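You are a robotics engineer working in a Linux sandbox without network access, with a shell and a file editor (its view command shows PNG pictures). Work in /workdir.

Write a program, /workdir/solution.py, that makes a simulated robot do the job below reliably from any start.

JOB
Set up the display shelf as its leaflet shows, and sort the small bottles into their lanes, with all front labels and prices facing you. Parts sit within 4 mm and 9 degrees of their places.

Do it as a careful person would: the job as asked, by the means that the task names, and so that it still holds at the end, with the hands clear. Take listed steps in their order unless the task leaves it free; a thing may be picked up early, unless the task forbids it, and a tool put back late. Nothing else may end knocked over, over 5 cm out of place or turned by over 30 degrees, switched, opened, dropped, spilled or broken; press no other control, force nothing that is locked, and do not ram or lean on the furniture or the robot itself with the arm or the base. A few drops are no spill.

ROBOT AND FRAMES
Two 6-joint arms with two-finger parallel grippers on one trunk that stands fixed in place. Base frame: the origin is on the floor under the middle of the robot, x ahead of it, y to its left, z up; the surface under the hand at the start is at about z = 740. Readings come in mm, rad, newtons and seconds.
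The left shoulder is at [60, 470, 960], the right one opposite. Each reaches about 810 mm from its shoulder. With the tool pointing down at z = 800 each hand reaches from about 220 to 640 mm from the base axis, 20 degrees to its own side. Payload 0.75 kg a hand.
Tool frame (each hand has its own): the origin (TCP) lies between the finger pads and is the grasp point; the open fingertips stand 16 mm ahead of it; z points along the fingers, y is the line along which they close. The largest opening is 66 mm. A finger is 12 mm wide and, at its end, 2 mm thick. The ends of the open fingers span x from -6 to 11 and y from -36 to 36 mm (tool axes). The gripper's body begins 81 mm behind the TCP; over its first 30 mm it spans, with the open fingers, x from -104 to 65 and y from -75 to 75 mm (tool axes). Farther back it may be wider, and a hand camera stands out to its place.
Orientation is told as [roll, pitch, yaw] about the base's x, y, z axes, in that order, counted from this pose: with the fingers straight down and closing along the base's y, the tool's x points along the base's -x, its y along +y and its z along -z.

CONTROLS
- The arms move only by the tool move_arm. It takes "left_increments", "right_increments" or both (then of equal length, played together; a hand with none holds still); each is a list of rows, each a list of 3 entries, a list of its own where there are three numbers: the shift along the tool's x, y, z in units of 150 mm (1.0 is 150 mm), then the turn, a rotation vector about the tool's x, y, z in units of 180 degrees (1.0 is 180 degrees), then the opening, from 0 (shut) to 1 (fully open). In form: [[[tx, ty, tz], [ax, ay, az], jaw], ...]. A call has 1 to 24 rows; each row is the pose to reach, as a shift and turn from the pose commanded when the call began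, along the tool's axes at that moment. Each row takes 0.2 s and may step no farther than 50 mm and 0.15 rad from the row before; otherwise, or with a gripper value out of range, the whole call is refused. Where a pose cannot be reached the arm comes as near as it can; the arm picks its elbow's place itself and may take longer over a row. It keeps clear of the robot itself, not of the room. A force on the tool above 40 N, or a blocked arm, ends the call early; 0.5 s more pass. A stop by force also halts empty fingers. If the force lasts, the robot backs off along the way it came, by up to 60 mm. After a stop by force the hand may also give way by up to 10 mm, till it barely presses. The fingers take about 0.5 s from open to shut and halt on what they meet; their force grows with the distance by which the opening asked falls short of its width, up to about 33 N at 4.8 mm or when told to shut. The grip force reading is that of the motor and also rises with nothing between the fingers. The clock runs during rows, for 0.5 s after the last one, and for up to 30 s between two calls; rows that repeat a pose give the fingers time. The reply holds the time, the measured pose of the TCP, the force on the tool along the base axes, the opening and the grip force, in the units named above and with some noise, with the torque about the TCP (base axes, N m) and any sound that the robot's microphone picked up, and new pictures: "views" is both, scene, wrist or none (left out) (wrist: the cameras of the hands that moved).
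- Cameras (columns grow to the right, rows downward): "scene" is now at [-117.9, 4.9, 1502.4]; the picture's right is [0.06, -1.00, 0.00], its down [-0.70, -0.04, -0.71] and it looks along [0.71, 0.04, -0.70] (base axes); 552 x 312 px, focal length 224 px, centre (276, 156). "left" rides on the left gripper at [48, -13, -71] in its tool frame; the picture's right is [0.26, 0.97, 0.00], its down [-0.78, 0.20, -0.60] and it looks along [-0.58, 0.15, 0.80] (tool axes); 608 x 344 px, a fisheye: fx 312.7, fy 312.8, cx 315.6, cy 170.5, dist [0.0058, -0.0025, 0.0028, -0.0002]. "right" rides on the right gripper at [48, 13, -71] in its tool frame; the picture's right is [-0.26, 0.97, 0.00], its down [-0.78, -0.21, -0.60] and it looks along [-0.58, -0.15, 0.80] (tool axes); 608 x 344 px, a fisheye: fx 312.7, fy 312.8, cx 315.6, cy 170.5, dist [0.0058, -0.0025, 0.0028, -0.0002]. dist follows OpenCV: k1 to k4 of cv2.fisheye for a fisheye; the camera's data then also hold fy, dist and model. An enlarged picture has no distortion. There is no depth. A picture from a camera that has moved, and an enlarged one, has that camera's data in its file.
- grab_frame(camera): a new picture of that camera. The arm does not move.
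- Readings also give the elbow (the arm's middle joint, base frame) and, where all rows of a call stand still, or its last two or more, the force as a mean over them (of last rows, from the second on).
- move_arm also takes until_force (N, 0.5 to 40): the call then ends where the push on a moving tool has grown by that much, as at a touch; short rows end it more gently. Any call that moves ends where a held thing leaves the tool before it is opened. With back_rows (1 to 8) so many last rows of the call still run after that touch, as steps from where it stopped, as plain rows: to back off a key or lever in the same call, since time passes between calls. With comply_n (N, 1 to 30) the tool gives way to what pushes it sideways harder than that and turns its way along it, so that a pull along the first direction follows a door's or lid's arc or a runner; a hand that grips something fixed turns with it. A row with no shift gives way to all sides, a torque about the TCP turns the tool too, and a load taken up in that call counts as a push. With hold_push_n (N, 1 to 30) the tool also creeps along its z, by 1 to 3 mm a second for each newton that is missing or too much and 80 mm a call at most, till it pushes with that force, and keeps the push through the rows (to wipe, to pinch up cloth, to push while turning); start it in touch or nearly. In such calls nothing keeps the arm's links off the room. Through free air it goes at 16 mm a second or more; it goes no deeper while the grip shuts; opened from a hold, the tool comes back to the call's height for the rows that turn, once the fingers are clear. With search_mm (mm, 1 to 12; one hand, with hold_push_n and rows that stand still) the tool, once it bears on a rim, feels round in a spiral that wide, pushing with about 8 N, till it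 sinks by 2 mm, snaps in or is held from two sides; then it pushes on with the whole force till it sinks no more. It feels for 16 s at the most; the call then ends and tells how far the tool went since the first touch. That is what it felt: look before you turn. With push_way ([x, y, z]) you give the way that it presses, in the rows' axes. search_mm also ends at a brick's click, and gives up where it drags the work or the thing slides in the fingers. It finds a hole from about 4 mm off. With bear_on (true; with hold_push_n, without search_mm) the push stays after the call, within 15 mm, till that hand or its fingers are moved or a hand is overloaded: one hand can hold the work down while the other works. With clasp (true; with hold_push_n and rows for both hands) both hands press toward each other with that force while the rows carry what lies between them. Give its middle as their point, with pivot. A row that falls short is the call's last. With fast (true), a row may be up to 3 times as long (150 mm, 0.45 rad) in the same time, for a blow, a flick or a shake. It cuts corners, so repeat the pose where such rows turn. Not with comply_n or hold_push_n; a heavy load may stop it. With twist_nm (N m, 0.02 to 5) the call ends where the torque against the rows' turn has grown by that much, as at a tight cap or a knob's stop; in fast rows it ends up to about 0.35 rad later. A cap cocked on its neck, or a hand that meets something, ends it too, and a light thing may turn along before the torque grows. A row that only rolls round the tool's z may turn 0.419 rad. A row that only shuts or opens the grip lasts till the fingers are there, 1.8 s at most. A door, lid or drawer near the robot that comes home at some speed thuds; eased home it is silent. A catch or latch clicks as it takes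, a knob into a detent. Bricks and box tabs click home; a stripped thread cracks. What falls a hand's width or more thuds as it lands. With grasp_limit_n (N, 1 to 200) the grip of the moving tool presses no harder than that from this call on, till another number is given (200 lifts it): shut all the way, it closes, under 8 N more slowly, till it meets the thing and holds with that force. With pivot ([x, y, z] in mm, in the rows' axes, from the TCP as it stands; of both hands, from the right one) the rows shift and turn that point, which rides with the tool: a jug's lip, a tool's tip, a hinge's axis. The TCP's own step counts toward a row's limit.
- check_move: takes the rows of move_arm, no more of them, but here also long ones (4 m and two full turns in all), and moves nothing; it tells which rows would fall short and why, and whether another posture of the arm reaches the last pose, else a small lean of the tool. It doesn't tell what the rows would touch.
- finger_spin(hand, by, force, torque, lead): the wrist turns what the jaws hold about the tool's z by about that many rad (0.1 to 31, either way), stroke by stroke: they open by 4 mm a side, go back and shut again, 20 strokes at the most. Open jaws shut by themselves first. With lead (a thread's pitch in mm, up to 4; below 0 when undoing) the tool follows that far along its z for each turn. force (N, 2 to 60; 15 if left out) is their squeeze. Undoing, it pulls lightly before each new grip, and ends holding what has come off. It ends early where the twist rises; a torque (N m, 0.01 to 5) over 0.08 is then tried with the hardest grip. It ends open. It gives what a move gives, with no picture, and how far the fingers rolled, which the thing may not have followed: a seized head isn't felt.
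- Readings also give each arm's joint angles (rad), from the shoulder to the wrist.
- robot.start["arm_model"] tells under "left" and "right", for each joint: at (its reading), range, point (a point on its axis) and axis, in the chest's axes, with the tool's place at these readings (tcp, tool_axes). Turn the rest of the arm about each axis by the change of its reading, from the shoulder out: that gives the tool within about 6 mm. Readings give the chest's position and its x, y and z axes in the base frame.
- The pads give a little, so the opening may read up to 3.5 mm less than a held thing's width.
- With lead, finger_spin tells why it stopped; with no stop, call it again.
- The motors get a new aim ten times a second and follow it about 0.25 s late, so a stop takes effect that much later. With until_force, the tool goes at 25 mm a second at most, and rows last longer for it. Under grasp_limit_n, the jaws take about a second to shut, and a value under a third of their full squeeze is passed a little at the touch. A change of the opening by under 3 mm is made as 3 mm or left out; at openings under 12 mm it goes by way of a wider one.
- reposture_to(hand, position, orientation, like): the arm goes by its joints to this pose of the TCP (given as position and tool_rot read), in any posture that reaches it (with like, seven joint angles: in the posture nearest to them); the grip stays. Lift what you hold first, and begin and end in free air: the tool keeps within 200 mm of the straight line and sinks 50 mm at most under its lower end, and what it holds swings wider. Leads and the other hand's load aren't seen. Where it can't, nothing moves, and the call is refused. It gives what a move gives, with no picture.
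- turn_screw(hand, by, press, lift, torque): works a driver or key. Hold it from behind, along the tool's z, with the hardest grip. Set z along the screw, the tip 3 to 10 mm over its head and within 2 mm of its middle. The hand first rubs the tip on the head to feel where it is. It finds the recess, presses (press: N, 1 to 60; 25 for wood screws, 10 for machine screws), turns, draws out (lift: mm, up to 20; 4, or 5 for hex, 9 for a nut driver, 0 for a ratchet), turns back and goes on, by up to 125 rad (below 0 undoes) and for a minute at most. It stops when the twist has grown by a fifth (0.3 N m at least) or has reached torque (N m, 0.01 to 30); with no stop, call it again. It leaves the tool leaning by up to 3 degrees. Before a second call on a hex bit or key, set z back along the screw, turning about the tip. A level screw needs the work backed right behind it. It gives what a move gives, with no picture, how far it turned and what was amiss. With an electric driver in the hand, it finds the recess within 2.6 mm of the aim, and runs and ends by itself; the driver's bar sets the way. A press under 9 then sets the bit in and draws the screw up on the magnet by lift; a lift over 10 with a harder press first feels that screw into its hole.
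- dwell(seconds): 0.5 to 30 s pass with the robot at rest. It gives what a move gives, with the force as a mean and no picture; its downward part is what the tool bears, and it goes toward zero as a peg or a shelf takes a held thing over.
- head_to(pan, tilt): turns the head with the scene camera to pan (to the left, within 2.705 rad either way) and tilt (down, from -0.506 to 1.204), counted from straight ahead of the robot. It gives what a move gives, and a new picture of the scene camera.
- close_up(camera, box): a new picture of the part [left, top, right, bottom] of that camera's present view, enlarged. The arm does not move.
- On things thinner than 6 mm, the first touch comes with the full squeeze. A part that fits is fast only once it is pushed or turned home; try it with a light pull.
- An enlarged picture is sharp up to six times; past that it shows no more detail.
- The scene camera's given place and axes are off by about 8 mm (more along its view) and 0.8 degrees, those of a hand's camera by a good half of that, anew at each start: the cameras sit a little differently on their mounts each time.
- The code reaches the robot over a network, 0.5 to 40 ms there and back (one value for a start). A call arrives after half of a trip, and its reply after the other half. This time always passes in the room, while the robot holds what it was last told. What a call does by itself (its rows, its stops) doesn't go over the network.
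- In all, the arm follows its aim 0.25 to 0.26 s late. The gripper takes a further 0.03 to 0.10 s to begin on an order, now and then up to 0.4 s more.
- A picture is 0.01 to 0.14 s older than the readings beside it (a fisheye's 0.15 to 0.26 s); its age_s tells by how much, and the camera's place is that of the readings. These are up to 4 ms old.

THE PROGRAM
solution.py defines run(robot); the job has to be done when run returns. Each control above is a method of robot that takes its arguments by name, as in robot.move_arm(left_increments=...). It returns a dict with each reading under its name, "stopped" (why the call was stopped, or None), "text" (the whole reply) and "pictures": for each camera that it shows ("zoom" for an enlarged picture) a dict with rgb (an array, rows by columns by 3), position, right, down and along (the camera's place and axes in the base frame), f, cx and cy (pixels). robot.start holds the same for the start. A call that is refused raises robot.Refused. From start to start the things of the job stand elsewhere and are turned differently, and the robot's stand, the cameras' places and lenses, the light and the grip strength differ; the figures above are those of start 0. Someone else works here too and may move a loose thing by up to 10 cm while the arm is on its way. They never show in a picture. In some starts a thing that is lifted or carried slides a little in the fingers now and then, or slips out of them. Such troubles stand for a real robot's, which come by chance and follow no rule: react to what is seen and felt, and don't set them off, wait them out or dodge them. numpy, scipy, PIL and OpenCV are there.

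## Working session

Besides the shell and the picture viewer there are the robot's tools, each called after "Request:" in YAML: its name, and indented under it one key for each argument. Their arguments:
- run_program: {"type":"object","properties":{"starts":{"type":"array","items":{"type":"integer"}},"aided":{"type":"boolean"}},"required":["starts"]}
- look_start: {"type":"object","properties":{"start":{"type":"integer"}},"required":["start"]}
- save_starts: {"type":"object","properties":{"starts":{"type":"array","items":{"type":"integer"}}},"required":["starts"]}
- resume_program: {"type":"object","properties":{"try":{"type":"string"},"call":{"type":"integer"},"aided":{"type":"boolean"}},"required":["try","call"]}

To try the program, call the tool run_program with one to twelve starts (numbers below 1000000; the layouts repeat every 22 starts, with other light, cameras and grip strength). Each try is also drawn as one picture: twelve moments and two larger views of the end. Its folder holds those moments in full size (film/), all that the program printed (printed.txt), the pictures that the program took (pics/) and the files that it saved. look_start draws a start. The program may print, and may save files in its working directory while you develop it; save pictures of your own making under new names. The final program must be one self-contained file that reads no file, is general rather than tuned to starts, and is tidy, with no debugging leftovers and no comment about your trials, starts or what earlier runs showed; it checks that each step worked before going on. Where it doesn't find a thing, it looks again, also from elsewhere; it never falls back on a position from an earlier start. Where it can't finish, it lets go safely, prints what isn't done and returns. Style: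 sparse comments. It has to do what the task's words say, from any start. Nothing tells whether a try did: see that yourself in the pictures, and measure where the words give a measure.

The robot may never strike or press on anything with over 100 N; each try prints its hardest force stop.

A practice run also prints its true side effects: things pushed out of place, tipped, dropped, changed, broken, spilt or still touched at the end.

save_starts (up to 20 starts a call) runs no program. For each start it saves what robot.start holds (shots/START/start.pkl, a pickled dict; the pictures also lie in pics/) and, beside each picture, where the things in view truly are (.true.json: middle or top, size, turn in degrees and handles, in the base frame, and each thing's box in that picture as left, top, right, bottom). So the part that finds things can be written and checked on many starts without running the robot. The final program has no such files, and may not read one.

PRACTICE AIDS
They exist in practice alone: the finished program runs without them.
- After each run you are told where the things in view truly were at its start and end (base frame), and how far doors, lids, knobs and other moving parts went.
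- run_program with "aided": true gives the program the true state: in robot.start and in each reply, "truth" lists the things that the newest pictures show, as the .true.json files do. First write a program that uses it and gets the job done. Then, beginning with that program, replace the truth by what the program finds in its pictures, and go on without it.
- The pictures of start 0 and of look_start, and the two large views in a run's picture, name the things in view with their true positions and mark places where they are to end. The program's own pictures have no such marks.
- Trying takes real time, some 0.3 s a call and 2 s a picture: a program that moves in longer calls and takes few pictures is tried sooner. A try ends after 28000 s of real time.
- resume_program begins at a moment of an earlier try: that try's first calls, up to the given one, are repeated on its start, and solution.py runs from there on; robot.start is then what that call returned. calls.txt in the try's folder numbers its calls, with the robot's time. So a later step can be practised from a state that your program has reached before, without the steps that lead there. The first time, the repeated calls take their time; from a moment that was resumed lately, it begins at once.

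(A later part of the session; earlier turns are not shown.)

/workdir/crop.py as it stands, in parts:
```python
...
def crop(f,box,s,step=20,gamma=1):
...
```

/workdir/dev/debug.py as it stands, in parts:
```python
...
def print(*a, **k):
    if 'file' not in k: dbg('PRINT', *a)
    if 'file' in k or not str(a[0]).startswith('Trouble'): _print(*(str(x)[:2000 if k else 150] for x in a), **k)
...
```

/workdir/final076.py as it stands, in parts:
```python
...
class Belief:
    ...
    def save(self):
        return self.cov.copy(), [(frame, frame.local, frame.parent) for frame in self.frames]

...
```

Request:
run_program:
  starts: [415,416,417,418,419,420]

```text
start 415: the program ran to its end; ended at 1322 s after 1116 calls; force stops 0; side effects: none; picture: runs/076_start415/film.png
truly, at the start (base frame, mm): lane divider middle [320.0, 366.0, 775.0], turned -103.0 degrees; lane divider middle [353.0, 359.0, 775.0], turned -103.0 degrees; lane divider middle [386.0, 351.0, 775.0], turned -103.0 degrees; front guard middle [644.0, 63.0, 768.0], turned -90.0 degrees; toilet cleaner ticket middle [424.0, -296.0, 771.0], turned -90.0 degrees; bathroom cleaner ticket middle [376.0, -200.0, 771.0], turned -90.0 degrees; bleach ticket middle [376.0, -296.0, 771.0], turned -90.0 degrees; floor cleaner ticket middle [424.0, -200.0, 771.0], turned -90.0 degrees; small bleach bottle middle [523.0, 486.0, 837.0], turned 55.0 degrees; small toilet cleaner bottle middle [530.0, 400.0, 829.0], turned -77.0 degrees; small floor cleaner bottle middle [537.0, 311.0, 829.0], turned 87.0 degrees; small bathroom cleaner bottle middle [601.0, 492.0, 829.0], turned -99.0 degrees; small toilet cleaner bottle middle [608.0, 403.0, 829.0], turned 110.0 degrees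; small bleach bottle middle [615.0, 317.0, 837.0], turned -155.0 degrees; small bathroom cleaner bottle middle [516.0, -172.0, 829.0], turned 96.0 degrees; small floor cleaner bottle middle [516.0, -260.0, 829.0], turned -100.0 degrees
truly, at the end (base frame, mm): lane divider middle [496.0, -13.0, 783.0], turned 0.0 degrees; lane divider middle [496.0, 143.0, 783.0], turned 0.0 degrees; lane divider middle [495.0, 65.0, 783.0], turned 180.0 degrees; front guard middle [408.0, 65.0, 776.0], turned -90.0 degrees; toilet cleaner ticket middle [383.0, 182.0, 779.0], turned -90.0 degrees; bathroom cleaner ticket middle [383.0, 105.0, 779.0], turned -90.0 degrees; bleach ticket middle [383.0, 27.0, 779.0], turned -90.0 degrees; floor cleaner ticket middle [383.0, -52.0, 779.0], turned -90.0 degrees; small bleach bottle middle [496.0, 24.0, 849.0], turned -89.0 degrees; small toilet cleaner bottle middle [543.0, 182.0, 841.0], turned -88.0 degrees; small floor cleaner bottle middle [447.0, -52.0, 842.0], turned -90.0 degrees; small bathroom cleaner bottle middle [542.0, 104.0, 841.0], turned -90.0 degrees; small toilet cleaner bottle middle [494.0, 182.0, 841.0], turned -90.0 degrees; small bleach bottle middle [543.0, 26.0, 849.0], turned -89.0 degrees; small bathroom cleaner bottle middle [449.0, 104.0, 841.0], turned -91.0 degrees; small floor cleaner bottle middle [542.0, -51.0, 842.0], turned -89.0 degrees
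The display is set up.

start 416: the program ran to its end; ended at 1358 s after 1144 calls; force stops 0; side effects: none; picture: runs/076_start416/film.png
truly, at the start (base frame, mm): lane divider middle [316.0, 384.0, 775.0], turned -103.0 degrees; lane divider middle [349.0, 376.0, 775.0], turned -103.0 degrees; lane divider middle [382.0, 368.0, 775.0], turned -103.0 degrees; front guard middle [625.0, 84.0, 768.0], turned -90.0 degrees; toilet cleaner ticket middle [343.0, -303.0, 771.0], turned -117.0 degrees; bathroom cleaner ticket middle [345.0, -196.0, 771.0], turned -117.0 degrees; bleach ticket middle [300.0, -281.0, 771.0], turned -117.0 degrees; floor cleaner ticket middle [387.0, -218.0, 771.0], turned -117.0 degrees; small bleach bottle middle [517.0, 512.0, 837.0], turned 56.0 degrees; small toilet cleaner bottle middle [526.0, 426.0, 829.0], turned -76.0 degrees; small floor cleaner bottle middle [536.0, 337.0, 829.0], turned 88.0 degrees; small bathroom cleaner bottle middle [594.0, 521.0, 829.0], turned -98.0 degrees; small toilet cleaner bottle middle [604.0, 432.0, 829.0], turned 111.0 degrees; small bleach bottle middle [614.0, 346.0, 837.0], turned -154.0 degrees; small bathroom cleaner bottle middle [531.0, -189.0, 829.0], turned 93.0 degrees; small floor cleaner bottle middle [526.0, -276.0, 829.0], turned -103.0 degrees
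truly, at the end (base frame, mm): lane divider middle [496.0, -13.0, 783.0], turned 0.0 degrees; lane divider middle [496.0, 143.0, 783.0], turned 0.0 degrees; lane divider middle [495.0, 65.0, 783.0], turned -180.0 degrees; front guard middle [408.0, 65.0, 776.0], turned -90.0 degrees; toilet cleaner ticket middle [383.0, 182.0, 779.0], turned -90.0 degrees; bathroom cleaner ticket middle [383.0, 105.0, 779.0], turned -90.0 degrees; bleach ticket middle [383.0, 27.0, 779.0], turned -90.0 degrees; floor cleaner ticket middle [383.0, -52.0, 779.0], turned -90.0 degrees; small bleach bottle middle [542.0, 24.0, 849.0], turned -90.0 degrees; small toilet cleaner bottle middle [541.0, 183.0, 841.0], turned -86.0 degrees; small floor cleaner bottle middle [447.0, -51.0, 842.0], turned -91.0 degrees; small bathroom cleaner bottle middle [540.0, 104.0, 841.0], turned -90.0 degrees; small toilet cleaner bottle middle [493.0, 184.0, 841.0], turned -89.0 degrees; small bleach bottle middle [495.0, 25.0, 849.0], turned -89.0 degrees; small bathroom cleaner bottle middle [447.0, 105.0, 841.0], turned -91.0 degrees; small floor cleaner bottle middle [544.0, -53.0, 842.0], turned -91.0 degrees
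The display is set up.

start 417: the program ran to its end; ended at 1327 s after 1086 calls; force stops 0; side effects: none; picture: runs/076_start417/film.png
truly, at the start (base frame, mm): lane divider middle [376.0, 331.0, 775.0], turned -96.0 degrees; lane divider middle [410.0, 328.0, 775.0], turned -96.0 degrees; lane divider middle [443.0, 324.0, 775.0], turned -96.0 degrees; front guard middle [635.0, 15.0, 768.0], turned -87.0 degrees; toilet cleaner ticket middle [355.0, -322.0, 771.0], turned -101.0 degrees; bathroom cleaner ticket middle [326.0, -219.0, 771.0], turned -101.0 degrees; bleach ticket middle [308.0, -313.0, 771.0], turned -101.0 degrees; floor cleaner ticket middle [373.0, -228.0, 771.0], turned -101.0 degrees; small bleach bottle middle [547.0, 441.0, 837.0], turned 50.0 degrees; small toilet cleaner bottle middle [547.0, 355.0, 829.0], turned -82.0 degrees; small floor cleaner bottle middle [547.0, 265.0, 829.0], turned 82.0 degrees; small bathroom cleaner bottle middle [625.0, 441.0, 829.0], turned -104.0 degrees; small toilet cleaner bottle middle [625.0, 352.0, 829.0], turned 105.0 degrees; small bleach bottle middle [625.0, 265.0, 837.0], turned -160.0 degrees; small bathroom cleaner bottle middle [526.0, -230.0, 829.0], turned 97.0 degrees; small floor cleaner bottle middle [529.0, -317.0, 829.0], turned -99.0 degrees
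truly, at the end (base frame, mm): lane divider middle [495.0, 93.0, 783.0], turned -180.0 degrees; lane divider middle [496.0, -63.0, 783.0], turned 0.0 degrees; lane divider middle [496.0, 15.0, 783.0], turned -180.0 degrees; front guard middle [408.0, 14.0, 776.0], turned -90.0 degrees; toilet cleaner ticket middle [383.0, 133.0, 779.0], turned -90.0 degrees; bathroom cleaner ticket middle [383.0, 54.0, 779.0], turned -90.0 degrees; bleach ticket middle [383.0, -23.0, 779.0], turned -90.0 degrees; floor cleaner ticket middle [384.0, -101.0, 779.0], turned -90.0 degrees; small bleach bottle middle [544.0, -23.0, 849.0], turned -89.0 degrees; small toilet cleaner bottle middle [543.0, 133.0, 841.0], turned -87.0 degrees; small floor cleaner bottle middle [445.0, -101.0, 842.0], turned -90.0 degrees; small bathroom cleaner bottle middle [494.0, 54.0, 841.0], turned -91.0 degrees; small toilet cleaner bottle middle [447.0, 131.0, 841.0], turned -91.0 degrees; small bleach bottle middle [446.0, -25.0, 849.0], turned -89.0 degrees; small bathroom cleaner bottle middle [448.0, 54.0, 841.0], turned -91.0 degrees; small floor cleaner bottle middle [543.0, -102.0, 842.0], turned -90.0 degrees
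Trouble: the left arm stopped: stopped in row 8 (left hand): the held thing left the tool; the commanded pose is now the measured one.
The display is set up.

start 418: the program ran to its end; ended at 1255 s after 1054 calls; force stops 0; side effects: none; picture: runs/076_start418/film.png
truly, at the start (base frame, mm): lane divider middle [298.0, 275.0, 775.0], turned -107.0 degrees; lane divider middle [330.0, 265.0, 775.0], turned -107.0 degrees; lane divider middle [363.0, 255.0, 775.0], turned -107.0 degrees; front guard middle [679.0, 76.0, 768.0], turned -88.0 degrees; toilet cleaner ticket middle [436.0, -294.0, 771.0], turned -96.0 degrees; bathroom cleaner ticket middle [399.0, -193.0, 771.0], turned -96.0 degrees; bleach ticket middle [389.0, -288.0, 771.0], turned -96.0 degrees; floor cleaner ticket middle [447.0, -198.0, 771.0], turned -96.0 degrees; small bleach bottle middle [573.0, 516.0, 837.0], turned 53.0 degrees; small toilet cleaner bottle middle [578.0, 429.0, 829.0], turned -79.0 degrees; small floor cleaner bottle middle [582.0, 340.0, 829.0], turned 85.0 degrees; small bathroom cleaner bottle middle [651.0, 520.0, 829.0], turned -101.0 degrees; small toilet cleaner bottle middle [656.0, 431.0, 829.0], turned 108.0 degrees; small bleach bottle middle [660.0, 344.0, 837.0], turned -157.0 degrees; small bathroom cleaner bottle middle [567.0, -182.0, 829.0], turned 95.0 degrees; small floor cleaner bottle middle [565.0, -270.0, 829.0], turned -101.0 degrees
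truly, at the end (base frame, mm): lane divider middle [544.0, 65.0, 783.0], turned -180.0 degrees; lane divider middle [545.0, 143.0, 783.0], turned 180.0 degrees; lane divider middle [546.0, -13.0, 783.0], turned 0.0 degrees; front guard middle [458.0, 65.0, 776.0], turned -90.0 degrees; toilet cleaner ticket middle [433.0, 182.0, 779.0], turned -90.0 degrees; bathroom cleaner ticket middle [433.0, 105.0, 779.0], turned -90.0 degrees; bleach ticket middle [434.0, 26.0, 779.0], turned -90.0 degrees; floor cleaner ticket middle [433.0, -52.0, 779.0], turned -90.0 degrees; small bleach bottle middle [593.0, 26.0, 849.0], turned -90.0 degrees; small toilet cleaner bottle middle [592.0, 182.0, 841.0], turned -87.0 degrees; small floor cleaner bottle middle [497.0, -53.0, 842.0], turned -89.0 degrees; small bathroom cleaner bottle middle [592.0, 104.0, 841.0], turned -90.0 degrees; small toilet cleaner bottle middle [543.0, 182.0, 841.0], turned -89.0 degrees; small bleach bottle middle [546.0, 28.0, 849.0], turned -90.0 degrees; small bathroom cleaner bottle middle [497.0, 104.0, 841.0], turned -90.0 degrees; small floor cleaner bottle middle [594.0, -53.0, 842.0], turned -90.0 degrees
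The display is set up.

start 419: the program ran to its end; ended at 1358 s after 1131 calls; force stops 0; side effects: none; picture: runs/076_start419/film.png
truly, at the start (base frame, mm): lane divider middle [267.0, 258.0, 775.0], turned -91.0 degrees; lane divider middle [301.0, 258.0, 775.0], turned -91.0 degrees; lane divider middle [335.0, 257.0, 775.0], turned -91.0 degrees; front guard middle [644.0, 61.0, 768.0], turned -94.0 degrees; toilet cleaner ticket middle [410.0, -286.0, 771.0], turned -104.0 degrees; bathroom cleaner ticket middle [386.0, -181.0, 771.0], turned -104.0 degrees; bleach ticket middle [363.0, -274.0, 771.0], turned -104.0 degrees; floor cleaner ticket middle [433.0, -193.0, 771.0], turned -104.0 degrees; small bleach bottle middle [524.0, 525.0, 837.0], turned 49.0 degrees; small toilet cleaner bottle middle [523.0, 438.0, 829.0], turned -83.0 degrees; small floor cleaner bottle middle [523.0, 348.0, 829.0], turned 81.0 degrees; small bathroom cleaner bottle middle [602.0, 524.0, 829.0], turned -105.0 degrees; small toilet cleaner bottle middle [602.0, 435.0, 829.0], turned 104.0 degrees; small bleach bottle middle [601.0, 348.0, 837.0], turned -161.0 degrees; small bathroom cleaner bottle middle [547.0, -196.0, 829.0], turned 97.0 degrees; small floor cleaner bottle middle [548.0, -283.0, 829.0], turned -99.0 degrees
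truly, at the end (base frame, mm): lane divider middle [496.0, 143.0, 783.0], turned 0.0 degrees; lane divider middle [494.0, 65.0, 783.0], turned 180.0 degrees; lane divider middle [496.0, -13.0, 783.0], turned 0.0 degrees; front guard middle [408.0, 65.0, 776.0], turned -90.0 degrees; toilet cleaner ticket middle [383.0, 181.0, 779.0], turned -90.0 degrees; bathroom cleaner ticket middle [383.0, 104.0, 779.0], turned -90.0 degrees; bleach ticket middle [383.0, 26.0, 779.0], turned -90.0 degrees; floor cleaner ticket middle [383.0, -51.0, 779.0], turned -90.0 degrees; small bleach bottle middle [543.0, 26.0, 849.0], turned -90.0 degrees; small toilet cleaner bottle middle [542.0, 183.0, 841.0], turned -87.0 degrees; small floor cleaner bottle middle [447.0, -52.0, 842.0], turned -88.0 degrees; small bathroom cleaner bottle middle [542.0, 104.0, 841.0], turned -90.0 degrees; small toilet cleaner bottle middle [494.0, 184.0, 841.0], turned -88.0 degrees; small bleach bottle middle [496.0, 26.0, 849.0], turned -92.0 degrees; small bathroom cleaner bottle middle [447.0, 104.0, 841.0], turned -91.0 degrees; small floor cleaner bottle middle [544.0, -52.0, 842.0], turned -89.0 degrees
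Trouble: the right arm stopped: stopped in row 8 (right hand): the held thing left the tool; the commanded pose is now the measured one.
The display is set up.

start 420: the program ran to its end; ended at 1418 s after 1175 calls; force stops 0; side effects: none; picture: runs/076_start420/film.png
truly, at the start (base frame, mm): lane divider middle [338.0, 462.0, 775.0], turned -89.0 degrees; lane divider middle [372.0, 463.0, 775.0], turned -89.0 degrees; lane divider middle [406.0, 463.0, 775.0], turned -89.0 degrees; front guard middle [637.0, 179.0, 768.0], turned -89.0 degrees; toilet cleaner ticket middle [383.0, -162.0, 771.0], turned -66.0 degrees; bathroom cleaner ticket middle [300.0, -95.0, 771.0], turned -66.0 degrees; bleach ticket middle [339.0, -182.0, 771.0], turned -66.0 degrees; floor cleaner ticket middle [343.0, -75.0, 771.0], turned -66.0 degrees; small bleach bottle middle [539.0, 603.0, 837.0], turned 43.0 degrees; small toilet cleaner bottle middle [529.0, 517.0, 829.0], turned -89.0 degrees; small floor cleaner bottle middle [518.0, 428.0, 829.0], turned 75.0 degrees; small bathroom cleaner bottle middle [617.0, 594.0, 829.0], turned -111.0 degrees; small toilet cleaner bottle middle [606.0, 505.0, 829.0], turned 98.0 degrees; small bleach bottle middle [596.0, 419.0, 837.0], turned -167.0 degrees; small bathroom cleaner bottle middle [546.0, -84.0, 829.0], turned 102.0 degrees; small floor cleaner bottle middle [554.0, -171.0, 829.0], turned -94.0 degrees
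truly, at the end (base frame, mm): lane divider middle [496.0, 243.0, 783.0], turned 0.0 degrees; lane divider middle [495.0, 165.0, 783.0], turned 0.0 degrees; lane divider middle [495.0, 87.0, 783.0], turned -180.0 degrees; front guard middle [408.0, 164.0, 776.0], turned -90.0 degrees; toilet cleaner ticket middle [383.0, 282.0, 779.0], turned -90.0 degrees; bathroom cleaner ticket middle [383.0, 205.0, 779.0], turned -90.0 degrees; bleach ticket middle [383.0, 127.0, 779.0], turned -90.0 degrees; floor cleaner ticket middle [383.0, 49.0, 779.0], turned -90.0 degrees; small bleach bottle middle [495.0, 127.0, 849.0], turned -90.0 degrees; small toilet cleaner bottle middle [542.0, 283.0, 841.0], turned -87.0 degrees; small floor cleaner bottle middle [496.0, 48.0, 842.0], turned -90.0 degrees; small bathroom cleaner bottle middle [542.0, 203.0, 841.0], turned -92.0 degrees; small toilet cleaner bottle middle [494.0, 281.0, 841.0], turned -90.0 degrees; small bleach bottle middle [543.0, 126.0, 849.0], turned -91.0 degrees; small bathroom cleaner bottle middle [495.0, 205.0, 841.0], turned -91.0 degrees; small floor cleaner bottle middle [542.0, 49.0, 842.0], turned -90.0 degrees
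The display is set up.
```

```bash
cd /workdir && cat dev/ends.py; python3 dev/ends.py 076; python3 -c "
from PIL import Image; print(Image.open('/workdir/m.png').size)"
```

```text
import sys,glob,os,shutil
from PIL import Image, ImageDraw
runs=sorted(sum([glob.glob(f'/workdir/runs/{p}*') for p in sys.argv[1:]],[]))
ims=[]
for r in runs:
    ids=sorted(int(os.path.basename(f).split('_')[0]) for f in glob.glob(r+'/pics/*_zoom.png'))
    os.makedirs(r+'/end',exist_ok=True)
    for i in ids[-4:]:
        for f in glob.glob(f'{r}/pics/{i:03d}_zoom.*'): shutil.copy(f,r+'/end')
    ids=sorted(int(os.path.basename(f).split('_')[0]) for f in glob.glob(r+'/end/*_zoom.png'))
    im=Image.open(f'{r}/end/{ids[-1]:03d}_zoom.png').convert('RGB')
    print(r,ids,im.size)
    w,h=im.size
    im=im.crop((w//2-h//2,0,w//2+h//2,h)).resize((520,520),Image.LANCZOS)
    ImageDraw.Draw(im).text((4,4),os.path.basename(r),fill=(255,0,0))
    ims.append(im)
M=Image.new('RGB',(520*3,520*((len(ims)+2)//3)))
for k,im in enumerate(ims): M.paste(im,(520*(k%3),520*(k//3)))
M.save('/workdir/m.png')
/workdir/runs/076_start415 [1166, 1170, 1171, 1176] (552, 312)
/workdir/runs/076_start416 [1194, 1198, 1199, 1204] (552, 312)
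/workdir/runs/076_start417 [1137, 1141, 1142, 1146] (552, 312)
/workdir/runs/076_start418 [1102, 1106, 1107, 1113] (552, 312)
/workdir/runs/076_start419 [1185, 1186, 1191, 1192] (552, 312)
/workdir/runs/076_start420 [1226, 1230, 1231, 1236] (552, 312)
(1560, 1040)
```

View /workdir/m.png

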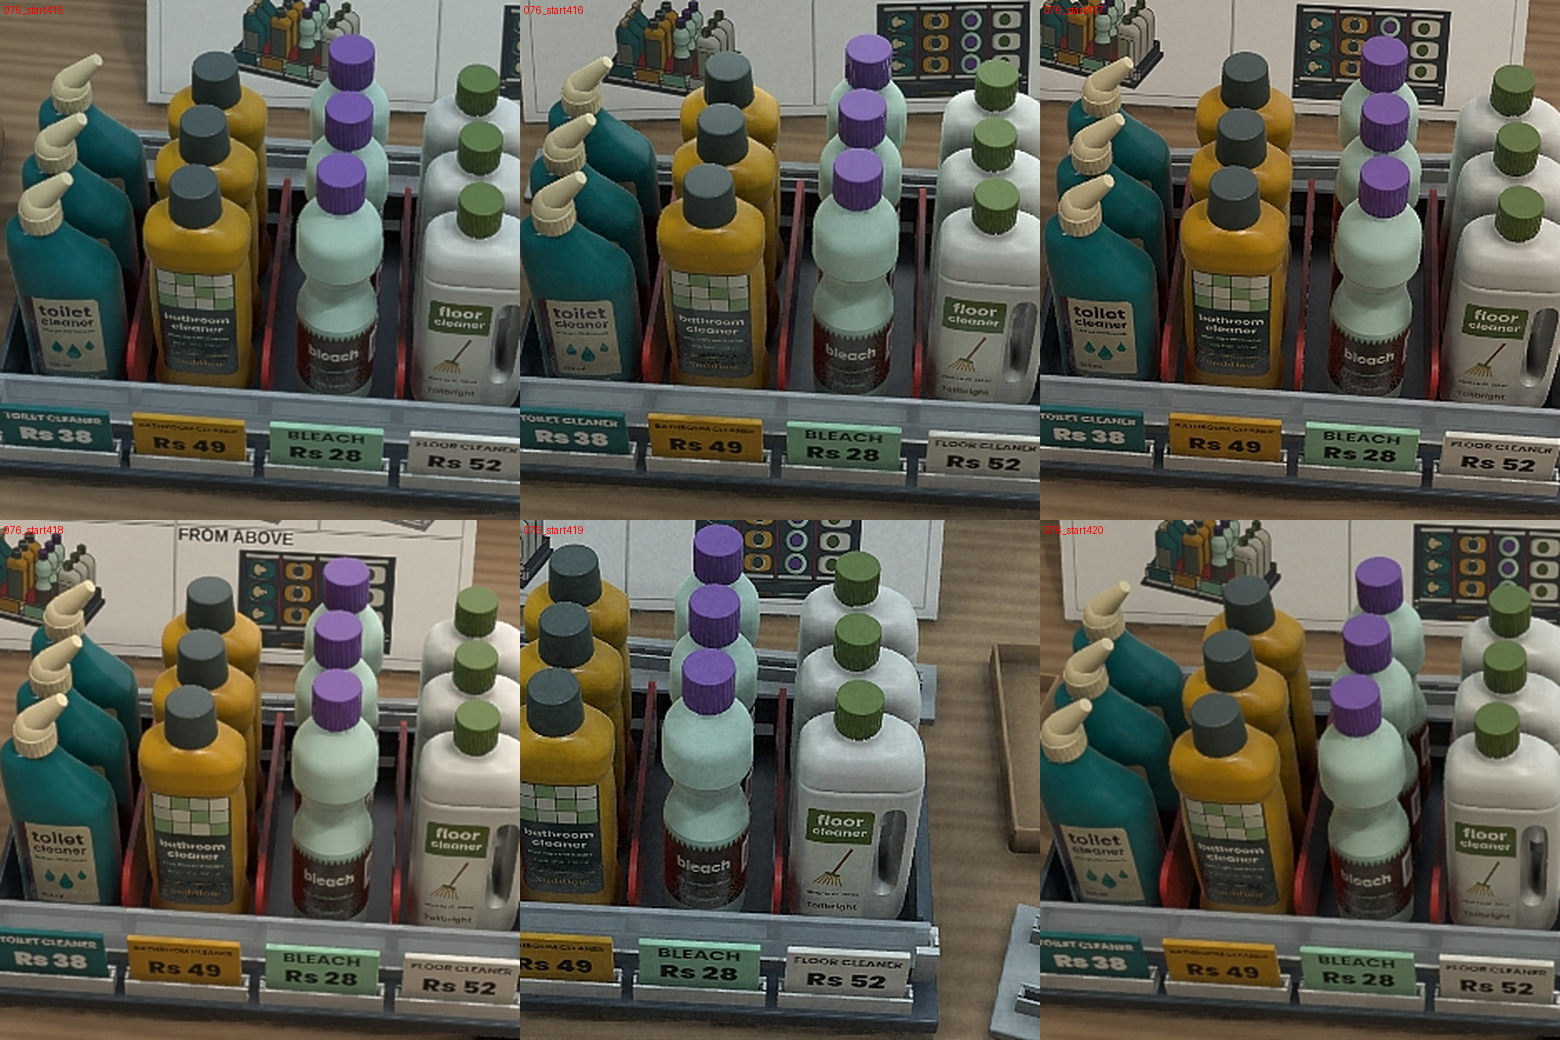

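Request:
run_program:
  starts: [421,422,423,424,425,426,427,428]

```text
start 421: the program ran to its end; ended at 1256 s after 1079 calls; force stops 0; side effects: none; picture: runs/077_start421/film.png
truly, at the start (base frame, mm): lane divider middle [336.0, 259.0, 775.0], turned -92.0 degrees; lane divider middle [370.0, 258.0, 775.0], turned -92.0 degrees; lane divider middle [404.0, 256.0, 775.0], turned -92.0 degrees; front guard middle [637.0, -8.0, 768.0], turned -93.0 degrees; toilet cleaner ticket middle [349.0, -389.0, 771.0], turned -105.0 degrees; bathroom cleaner ticket middle [328.0, -284.0, 771.0], turned -105.0 degrees; bleach ticket middle [303.0, -377.0, 771.0], turned -105.0 degrees; floor cleaner ticket middle [375.0, -297.0, 771.0], turned -105.0 degrees; small bleach bottle middle [520.0, 422.0, 837.0], turned 53.0 degrees; small toilet cleaner bottle middle [523.0, 335.0, 829.0], turned -79.0 degrees; small floor cleaner bottle middle [527.0, 246.0, 829.0], turned 85.0 degrees; small bathroom cleaner bottle middle [598.0, 425.0, 829.0], turned -101.0 degrees; small toilet cleaner bottle middle [602.0, 336.0, 829.0], turned 108.0 degrees; small bleach bottle middle [605.0, 249.0, 837.0], turned -157.0 degrees; small bathroom cleaner bottle middle [532.0, -282.0, 829.0], turned 96.0 degrees; small floor cleaner bottle middle [532.0, -370.0, 829.0], turned -100.0 degrees
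truly, at the end (base frame, mm): lane divider middle [495.0, -112.0, 783.0], turned -180.0 degrees; lane divider middle [494.0, 43.0, 783.0], turned -180.0 degrees; lane divider middle [496.0, -35.0, 783.0], turned 0.0 degrees; front guard middle [408.0, -34.0, 776.0], turned -90.0 degrees; toilet cleaner ticket middle [383.0, 82.0, 779.0], turned -90.0 degrees; bathroom cleaner ticket middle [383.0, 5.0, 779.0], turned -90.0 degrees; bleach ticket middle [383.0, -73.0, 779.0], turned -90.0 degrees; floor cleaner ticket middle [383.0, -151.0, 779.0], turned -90.0 degrees; small bleach bottle middle [496.0, -73.0, 849.0], turned -91.0 degrees; small toilet cleaner bottle middle [543.0, 82.0, 841.0], turned -88.0 degrees; small floor cleaner bottle middle [446.0, -152.0, 842.0], turned -90.0 degrees; small bathroom cleaner bottle middle [494.0, 3.0, 841.0], turned -90.0 degrees; small toilet cleaner bottle middle [496.0, 82.0, 841.0], turned -88.0 degrees; small bleach bottle middle [447.0, -75.0, 849.0], turned -89.0 degrees; small bathroom cleaner bottle middle [446.0, 2.0, 841.0], turned -91.0 degrees; small floor cleaner bottle middle [543.0, -151.0, 842.0], turned -89.0 degrees
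The display is set up.

start 422: the program ran to its end; ended at 1240 s after 1055 calls; force stops 0; side effects: none; picture: runs/077_start422/film.png
truly, at the start (base frame, mm): lane divider middle [359.0, 380.0, 775.0], turned -93.0 degrees; lane divider middle [393.0, 378.0, 775.0], turned -93.0 degrees; lane divider middle [427.0, 377.0, 775.0], turned -93.0 degrees; front guard middle [642.0, 86.0, 768.0], turned -84.0 degrees; toilet cleaner ticket middle [386.0, -266.0, 771.0], turned -75.0 degrees; bathroom cleaner ticket middle [315.0, -185.0, 771.0], turned -75.0 degrees; bleach ticket middle [340.0, -278.0, 771.0], turned -75.0 degrees; floor cleaner ticket middle [361.0, -173.0, 771.0], turned -75.0 degrees; small bleach bottle middle [537.0, 521.0, 837.0], turned 49.0 degrees; small toilet cleaner bottle middle [535.0, 434.0, 829.0], turned -83.0 degrees; small floor cleaner bottle middle [534.0, 345.0, 829.0], turned 81.0 degrees; small bathroom cleaner bottle middle [615.0, 520.0, 829.0], turned -105.0 degrees; small toilet cleaner bottle middle [614.0, 430.0, 829.0], turned 104.0 degrees; small bleach bottle middle [612.0, 344.0, 837.0], turned -161.0 degrees; small bathroom cleaner bottle middle [540.0, -192.0, 829.0], turned 98.0 degrees; small floor cleaner bottle middle [543.0, -279.0, 829.0], turned -98.0 degrees
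truly, at the end (base frame, mm): lane divider middle [494.0, 65.0, 783.0], turned -180.0 degrees; lane divider middle [496.0, -13.0, 783.0], turned 0.0 degrees; lane divider middle [496.0, 143.0, 783.0], turned 0.0 degrees; front guard middle [408.0, 65.0, 776.0], turned -90.0 degrees; toilet cleaner ticket middle [383.0, 182.0, 779.0], turned -90.0 degrees; bathroom cleaner ticket middle [383.0, 104.0, 779.0], turned -90.0 degrees; bleach ticket middle [384.0, 26.0, 779.0], turned -90.0 degrees; floor cleaner ticket middle [383.0, -52.0, 779.0], turned -90.0 degrees; small bleach bottle middle [543.0, 26.0, 849.0], turned -89.0 degrees; small toilet cleaner bottle middle [543.0, 182.0, 841.0], turned -87.0 degrees; small floor cleaner bottle middle [446.0, -53.0, 842.0], turned -90.0 degrees; small bathroom cleaner bottle middle [495.0, 103.0, 841.0], turned -90.0 degrees; small toilet cleaner bottle middle [494.0, 181.0, 841.0], turned -89.0 degrees; small bleach bottle middle [495.0, 25.0, 849.0], turned -90.0 degrees; small bathroom cleaner bottle middle [448.0, 104.0, 841.0], turned -91.0 degrees; small floor cleaner bottle middle [543.0, -52.0, 842.0], turned -90.0 degrees
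The display is set up.

start 423: the program ran to its end; ended at 1209 s after 1006 calls; force stops 0; side effects: none; picture: runs/077_start423/film.png
truly, at the start (base frame, mm): lane divider middle [262.0, 341.0, 775.0], turned -87.0 degrees; lane divider middle [296.0, 342.0, 775.0], turned -87.0 degrees; lane divider middle [330.0, 344.0, 775.0], turned -87.0 degrees; front guard middle [643.0, 139.0, 768.0], turned -95.0 degrees; toilet cleaner ticket middle [396.0, -203.0, 771.0], turned -57.0 degrees; bathroom cleaner ticket middle [304.0, -148.0, 771.0], turned -57.0 degrees; bleach ticket middle [356.0, -229.0, 771.0], turned -57.0 degrees; floor cleaner ticket middle [345.0, -122.0, 771.0], turned -57.0 degrees; small bleach bottle middle [542.0, 573.0, 837.0], turned 42.0 degrees; small toilet cleaner bottle middle [529.0, 487.0, 829.0], turned -90.0 degrees; small floor cleaner bottle middle [517.0, 399.0, 829.0], turned 74.0 degrees; small bathroom cleaner bottle middle [619.0, 562.0, 829.0], turned -112.0 degrees; small toilet cleaner bottle middle [607.0, 474.0, 829.0], turned 97.0 degrees; small bleach bottle middle [594.0, 388.0, 837.0], turned -168.0 degrees; small bathroom cleaner bottle middle [527.0, -129.0, 829.0], turned 98.0 degrees; small floor cleaner bottle middle [530.0, -217.0, 829.0], turned -98.0 degrees
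truly, at the end (base frame, mm): lane divider middle [496.0, 193.0, 783.0], turned 0.0 degrees; lane divider middle [495.0, 115.0, 783.0], turned 180.0 degrees; lane divider middle [495.0, 37.0, 783.0], turned 180.0 degrees; front guard middle [409.0, 115.0, 776.0], turned -90.0 degrees; toilet cleaner ticket middle [383.0, 232.0, 779.0], turned -90.0 degrees; bathroom cleaner ticket middle [383.0, 154.0, 779.0], turned -90.0 degrees; bleach ticket middle [383.0, 76.0, 779.0], turned -90.0 degrees; floor cleaner ticket middle [383.0, -2.0, 779.0], turned -90.0 degrees; small bleach bottle middle [542.0, 75.0, 849.0], turned -89.0 degrees; small toilet cleaner bottle middle [542.0, 233.0, 841.0], turned -87.0 degrees; small floor cleaner bottle middle [447.0, -1.0, 842.0], turned -90.0 degrees; small bathroom cleaner bottle middle [542.0, 154.0, 841.0], turned -90.0 degrees; small toilet cleaner bottle middle [493.0, 231.0, 841.0], turned -89.0 degrees; small bleach bottle middle [495.0, 76.0, 849.0], turned -93.0 degrees; small bathroom cleaner bottle middle [446.0, 155.0, 841.0], turned -90.0 degrees; small floor cleaner bottle middle [543.0, -1.0, 842.0], turned -89.0 degrees
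The display is set up.

start 424: the program ran to its end; ended at 1352 s after 1145 calls; force stops 0; side effects: none; picture: runs/077_start424/film.png
truly, at the start (base frame, mm): lane divider middle [341.0, 450.0, 775.0], turned -127.0 degrees; lane divider middle [368.0, 429.0, 775.0], turned -127.0 degrees; lane divider middle [395.0, 409.0, 775.0], turned -127.0 degrees; front guard middle [647.0, 118.0, 768.0], turned -90.0 degrees; toilet cleaner ticket middle [319.0, -239.0, 771.0], turned -121.0 degrees; bathroom cleaner ticket middle [327.0, -132.0, 771.0], turned -121.0 degrees; bleach ticket middle [278.0, -214.0, 771.0], turned -121.0 degrees; floor cleaner ticket middle [368.0, -157.0, 771.0], turned -121.0 degrees; small bleach bottle middle [527.0, 532.0, 837.0], turned 49.0 degrees; small toilet cleaner bottle middle [526.0, 446.0, 829.0], turned -83.0 degrees; small floor cleaner bottle middle [525.0, 356.0, 829.0], turned 81.0 degrees; small bathroom cleaner bottle middle [605.0, 531.0, 829.0], turned -105.0 degrees; small toilet cleaner bottle middle [604.0, 442.0, 829.0], turned 104.0 degrees; small bleach bottle middle [603.0, 355.0, 837.0], turned -161.0 degrees; small bathroom cleaner bottle middle [522.0, -142.0, 829.0], turned 107.0 degrees; small floor cleaner bottle middle [539.0, -228.0, 829.0], turned -89.0 degrees
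truly, at the end (base frame, mm): lane divider middle [496.0, 193.0, 783.0], turned 0.0 degrees; lane divider middle [495.0, 115.0, 783.0], turned 0.0 degrees; lane divider middle [495.0, 37.0, 783.0], turned 0.0 degrees; front guard middle [408.0, 115.0, 776.0], turned -90.0 degrees; toilet cleaner ticket middle [383.0, 232.0, 779.0], turned -90.0 degrees; bathroom cleaner ticket middle [383.0, 154.0, 779.0], turned -90.0 degrees; bleach ticket middle [383.0, 76.0, 779.0], turned -90.0 degrees; floor cleaner ticket middle [384.0, -1.0, 779.0], turned -90.0 degrees; small bleach bottle middle [544.0, 76.0, 849.0], turned -89.0 degrees; small toilet cleaner bottle middle [540.0, 234.0, 841.0], turned -86.0 degrees; small floor cleaner bottle middle [447.0, -2.0, 842.0], turned -89.0 degrees; small bathroom cleaner bottle middle [543.0, 153.0, 841.0], turned -90.0 degrees; small toilet cleaner bottle middle [492.0, 233.0, 841.0], turned -89.0 degrees; small bleach bottle middle [495.0, 75.0, 849.0], turned -93.0 degrees; small bathroom cleaner bottle middle [448.0, 155.0, 841.0], turned -91.0 degrees; small floor cleaner bottle middle [545.0, -1.0, 842.0], turned -89.0 degrees
Trouble: the right arm cannot reach its aim.
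Trouble: the left arm stopped: stopped in row 8 (left hand): the held thing left the tool; the commanded pose is now the measured one.
The display is set up.

start 425: the program ran to its end; ended at 1362 s after 1188 calls; force stops 0; side effects: none; picture: runs/077_start425/film.png
truly, at the start (base frame, mm): lane divider middle [386.0, 389.0, 775.0], turned -96.0 degrees; lane divider middle [420.0, 385.0, 775.0], turned -96.0 degrees; lane divider middle [454.0, 381.0, 775.0], turned -96.0 degrees; front guard middle [641.0, 57.0, 768.0], turned -86.0 degrees; toilet cleaner ticket middle [358.0, -310.0, 771.0], turned -115.0 degrees; bathroom cleaner ticket middle [355.0, -203.0, 771.0], turned -115.0 degrees; bleach ticket middle [315.0, -290.0, 771.0], turned -115.0 degrees; floor cleaner ticket middle [398.0, -223.0, 771.0], turned -115.0 degrees; small bleach bottle middle [541.0, 516.0, 837.0], turned 56.0 degrees; small toilet cleaner bottle middle [550.0, 429.0, 829.0], turned -76.0 degrees; small floor cleaner bottle middle [559.0, 340.0, 829.0], turned 88.0 degrees; small bathroom cleaner bottle middle [619.0, 523.0, 829.0], turned -98.0 degrees; small toilet cleaner bottle middle [628.0, 435.0, 829.0], turned 111.0 degrees; small bleach bottle middle [636.0, 348.0, 837.0], turned -154.0 degrees; small bathroom cleaner bottle middle [539.0, -180.0, 829.0], turned 96.0 degrees; small floor cleaner bottle middle [539.0, -268.0, 829.0], turned -100.0 degrees
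truly, at the end (base frame, mm): lane divider middle [496.0, -13.0, 783.0], turned 0.0 degrees; lane divider middle [496.0, 143.0, 783.0], turned 0.0 degrees; lane divider middle [495.0, 65.0, 783.0], turned 180.0 degrees; front guard middle [408.0, 66.0, 776.0], turned -90.0 degrees; toilet cleaner ticket middle [383.0, 181.0, 779.0], turned -90.0 degrees; bathroom cleaner ticket middle [383.0, 104.0, 779.0], turned -91.0 degrees; bleach ticket middle [383.0, 25.0, 779.0], turned -90.0 degrees; floor cleaner ticket middle [383.0, -52.0, 779.0], turned -90.0 degrees; small bleach bottle middle [543.0, 25.0, 849.0], turned -90.0 degrees; small toilet cleaner bottle middle [543.0, 183.0, 841.0], turned -88.0 degrees; small floor cleaner bottle middle [446.0, -52.0, 842.0], turned -89.0 degrees; small bathroom cleaner bottle middle [542.0, 103.0, 841.0], turned -90.0 degrees; small toilet cleaner bottle middle [493.0, 182.0, 841.0], turned -89.0 degrees; small bleach bottle middle [494.0, 27.0, 849.0], turned -91.0 degrees; small bathroom cleaner bottle middle [444.0, 104.0, 841.0], turned -92.0 degrees; small floor cleaner bottle middle [542.0, -52.0, 842.0], turned -89.0 degrees
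Trouble: the left arm stopped: stopped in row 6 (left hand): the held thing left the tool; the commanded pose is now the measured one.
The display is set up.

start 426: the program ran to its end; ended at 1260 s after 1079 calls; force stops 0; side effects: none; picture: runs/077_start426/film.png
truly, at the start (base frame, mm): lane divider middle [393.0, 337.0, 775.0], turned -87.0 degrees; lane divider middle [427.0, 339.0, 775.0], turned -87.0 degrees; lane divider middle [461.0, 341.0, 775.0], turned -87.0 degrees; front guard middle [633.0, 15.0, 768.0], turned -92.0 degrees; toilet cleaner ticket middle [315.0, -300.0, 771.0], turned -87.0 degrees; bathroom cleaner ticket middle [262.0, -207.0, 771.0], turned -87.0 degrees; bleach ticket middle [267.0, -303.0, 771.0], turned -87.0 degrees; floor cleaner ticket middle [310.0, -205.0, 771.0], turned -87.0 degrees; small bleach bottle middle [544.0, 442.0, 837.0], turned 48.0 degrees; small toilet cleaner bottle middle [541.0, 355.0, 829.0], turned -84.0 degrees; small floor cleaner bottle middle [538.0, 266.0, 829.0], turned 80.0 degrees; small bathroom cleaner bottle middle [622.0, 439.0, 829.0], turned -106.0 degrees; small toilet cleaner bottle middle [619.0, 350.0, 829.0], turned 103.0 degrees; small bleach bottle middle [616.0, 264.0, 837.0], turned -162.0 degrees; small bathroom cleaner bottle middle [539.0, -236.0, 829.0], turned 101.0 degrees; small floor cleaner bottle middle [546.0, -324.0, 829.0], turned -95.0 degrees
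truly, at the end (base frame, mm): lane divider middle [496.0, -63.0, 783.0], turned 0.0 degrees; lane divider middle [495.0, 15.0, 783.0], turned -180.0 degrees; lane divider middle [496.0, 93.0, 783.0], turned 180.0 degrees; front guard middle [408.0, 15.0, 776.0], turned -90.0 degrees; toilet cleaner ticket middle [383.0, 133.0, 779.0], turned -90.0 degrees; bathroom cleaner ticket middle [383.0, 55.0, 779.0], turned -90.0 degrees; bleach ticket middle [383.0, -23.0, 779.0], turned -90.0 degrees; floor cleaner ticket middle [383.0, -101.0, 779.0], turned -90.0 degrees; small bleach bottle middle [447.0, -24.0, 849.0], turned -89.0 degrees; small toilet cleaner bottle middle [541.0, 132.0, 841.0], turned -88.0 degrees; small floor cleaner bottle middle [447.0, -101.0, 842.0], turned -90.0 degrees; small bathroom cleaner bottle middle [542.0, 54.0, 841.0], turned -89.0 degrees; small toilet cleaner bottle middle [494.0, 132.0, 841.0], turned -88.0 degrees; small bleach bottle middle [495.0, -25.0, 849.0], turned -88.0 degrees; small bathroom cleaner bottle middle [448.0, 54.0, 841.0], turned -91.0 degrees; small floor cleaner bottle middle [544.0, -103.0, 842.0], turned -89.0 degrees
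The display is set up.

start 427: the program ran to its end; ended at 1203 s after 1036 calls; force stops 0; side effects: none; picture: runs/077_start427/film.png
truly, at the start (base frame, mm): lane divider middle [299.0, 365.0, 775.0], turned -77.0 degrees; lane divider middle [332.0, 373.0, 775.0], turned -77.0 degrees; lane divider middle [365.0, 381.0, 775.0], turned -77.0 degrees; front guard middle [652.0, 99.0, 768.0], turned -92.0 degrees; toilet cleaner ticket middle [435.0, -320.0, 771.0], turned -86.0 degrees; bathroom cleaner ticket middle [381.0, -227.0, 771.0], turned -86.0 degrees; bleach ticket middle [387.0, -323.0, 771.0], turned -86.0 degrees; floor cleaner ticket middle [429.0, -224.0, 771.0], turned -86.0 degrees; small bleach bottle middle [557.0, 515.0, 837.0], turned 52.0 degrees; small toilet cleaner bottle middle [559.0, 428.0, 829.0], turned -80.0 degrees; small floor cleaner bottle middle [562.0, 339.0, 829.0], turned 84.0 degrees; small bathroom cleaner bottle middle [635.0, 517.0, 829.0], turned -102.0 degrees; small toilet cleaner bottle middle [637.0, 428.0, 829.0], turned 107.0 degrees; small bleach bottle middle [640.0, 341.0, 837.0], turned -158.0 degrees; small bathroom cleaner bottle middle [553.0, -181.0, 829.0], turned 95.0 degrees; small floor cleaner bottle middle [552.0, -268.0, 829.0], turned -101.0 degrees
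truly, at the end (base frame, mm): lane divider middle [494.0, 143.0, 783.0], turned -180.0 degrees; lane divider middle [494.0, 65.0, 783.0], turned -180.0 degrees; lane divider middle [495.0, -13.0, 783.0], turned 0.0 degrees; front guard middle [408.0, 66.0, 776.0], turned -90.0 degrees; toilet cleaner ticket middle [383.0, 182.0, 779.0], turned -90.0 degrees; bathroom cleaner ticket middle [383.0, 105.0, 779.0], turned -90.0 degrees; bleach ticket middle [383.0, 26.0, 779.0], turned -90.0 degrees; floor cleaner ticket middle [383.0, -52.0, 779.0], turned -90.0 degrees; small bleach bottle middle [543.0, 25.0, 849.0], turned -90.0 degrees; small toilet cleaner bottle middle [541.0, 182.0, 841.0], turned -86.0 degrees; small floor cleaner bottle middle [447.0, -53.0, 842.0], turned -89.0 degrees; small bathroom cleaner bottle middle [543.0, 105.0, 841.0], turned -90.0 degrees; small toilet cleaner bottle middle [494.0, 181.0, 841.0], turned -88.0 degrees; small bleach bottle middle [495.0, 25.0, 849.0], turned -91.0 degrees; small bathroom cleaner bottle middle [448.0, 105.0, 841.0], turned -92.0 degrees; small floor cleaner bottle middle [544.0, -52.0, 842.0], turned -90.0 degrees
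The display is set up.

start 428: the program ran to its end; ended at 1213 s after 1018 calls; force stops 0; side effects: none; picture: runs/077_start428/film.png
truly, at the start (base frame, mm): lane divider middle [283.0, 365.0, 775.0], turned -71.0 degrees; lane divider middle [315.0, 376.0, 775.0], turned -71.0 degrees; lane divider middle [347.0, 387.0, 775.0], turned -71.0 degrees; front guard middle [638.0, 67.0, 768.0], turned -88.0 degrees; toilet cleaner ticket middle [329.0, -249.0, 771.0], turned -91.0 degrees; bathroom cleaner ticket middle [283.0, -152.0, 771.0], turned -91.0 degrees; bleach ticket middle [281.0, -248.0, 771.0], turned -91.0 degrees; floor cleaner ticket middle [331.0, -153.0, 771.0], turned -91.0 degrees; small bleach bottle middle [518.0, 481.0, 837.0], turned 51.0 degrees; small toilet cleaner bottle middle [519.0, 394.0, 829.0], turned -81.0 degrees; small floor cleaner bottle middle [521.0, 305.0, 829.0], turned 83.0 degrees; small bathroom cleaner bottle middle [596.0, 482.0, 829.0], turned -103.0 degrees; small toilet cleaner bottle middle [598.0, 393.0, 829.0], turned 106.0 degrees; small bleach bottle middle [599.0, 306.0, 837.0], turned -159.0 degrees; small bathroom cleaner bottle middle [539.0, -194.0, 829.0], turned 94.0 degrees; small floor cleaner bottle middle [536.0, -282.0, 829.0], turned -102.0 degrees
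truly, at the end (base frame, mm): lane divider middle [496.0, 143.0, 783.0], turned 180.0 degrees; lane divider middle [494.0, 65.0, 783.0], turned -180.0 degrees; lane divider middle [496.0, -12.0, 783.0], turned 0.0 degrees; front guard middle [408.0, 65.0, 776.0], turned -90.0 degrees; toilet cleaner ticket middle [383.0, 182.0, 779.0], turned -90.0 degrees; bathroom cleaner ticket middle [383.0, 104.0, 779.0], turned -90.0 degrees; bleach ticket middle [383.0, 26.0, 779.0], turned -90.0 degrees; floor cleaner ticket middle [383.0, -51.0, 779.0], turned -90.0 degrees; small bleach bottle middle [496.0, 26.0, 849.0], turned -89.0 degrees; small toilet cleaner bottle middle [541.0, 183.0, 841.0], turned -87.0 degrees; small floor cleaner bottle middle [448.0, -51.0, 842.0], turned -89.0 degrees; small bathroom cleaner bottle middle [542.0, 104.0, 841.0], turned -90.0 degrees; small toilet cleaner bottle middle [494.0, 182.0, 841.0], turned -88.0 degrees; small bleach bottle middle [543.0, 26.0, 849.0], turned -91.0 degrees; small bathroom cleaner bottle middle [448.0, 104.0, 841.0], turned -91.0 degrees; small floor cleaner bottle middle [543.0, -52.0, 842.0], turned -90.0 degrees
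Trouble: the left arm stopped: stopped in row 8 (left hand): the held thing left the tool; the commanded pose is now the measured one.
The display is set up.
```

```bash
cd /workdir && cmp solution.py final076.py && echo "solution = final076"; python3 - <<'EOF'
import glob,os
from PIL import Image, ImageDraw
ims=[]
for r in sorted(glob.glob('runs/077_*'))+['runs/076_start419']:
    ids=sorted(int(os.path.basename(f).split('_')[0]) for f in glob.glob(r+'/pics/*_zoom.png'))
    i=ids[-2] if r.endswith('419') else ids[-1]
    im=Image.open(f'{r}/pics/{i:03d}_zoom.png').convert('RGB'); w,h=im.size
    im=im.crop((w//2-200,0,w//2+200,h)).resize((620,484),Image.LANCZOS)
    ImageDraw.Draw(im).text((4,4),os.path.basename(r),fill=(255,0,0)); ims.append(im)
M=Image.new('RGB',(620*3,484*3))
for k,im in enumerate(ims): M.paste(im,(620*(k%3),484*(k//3)))
M.save('m.png')
EOF
```

```text
solution = final076
```

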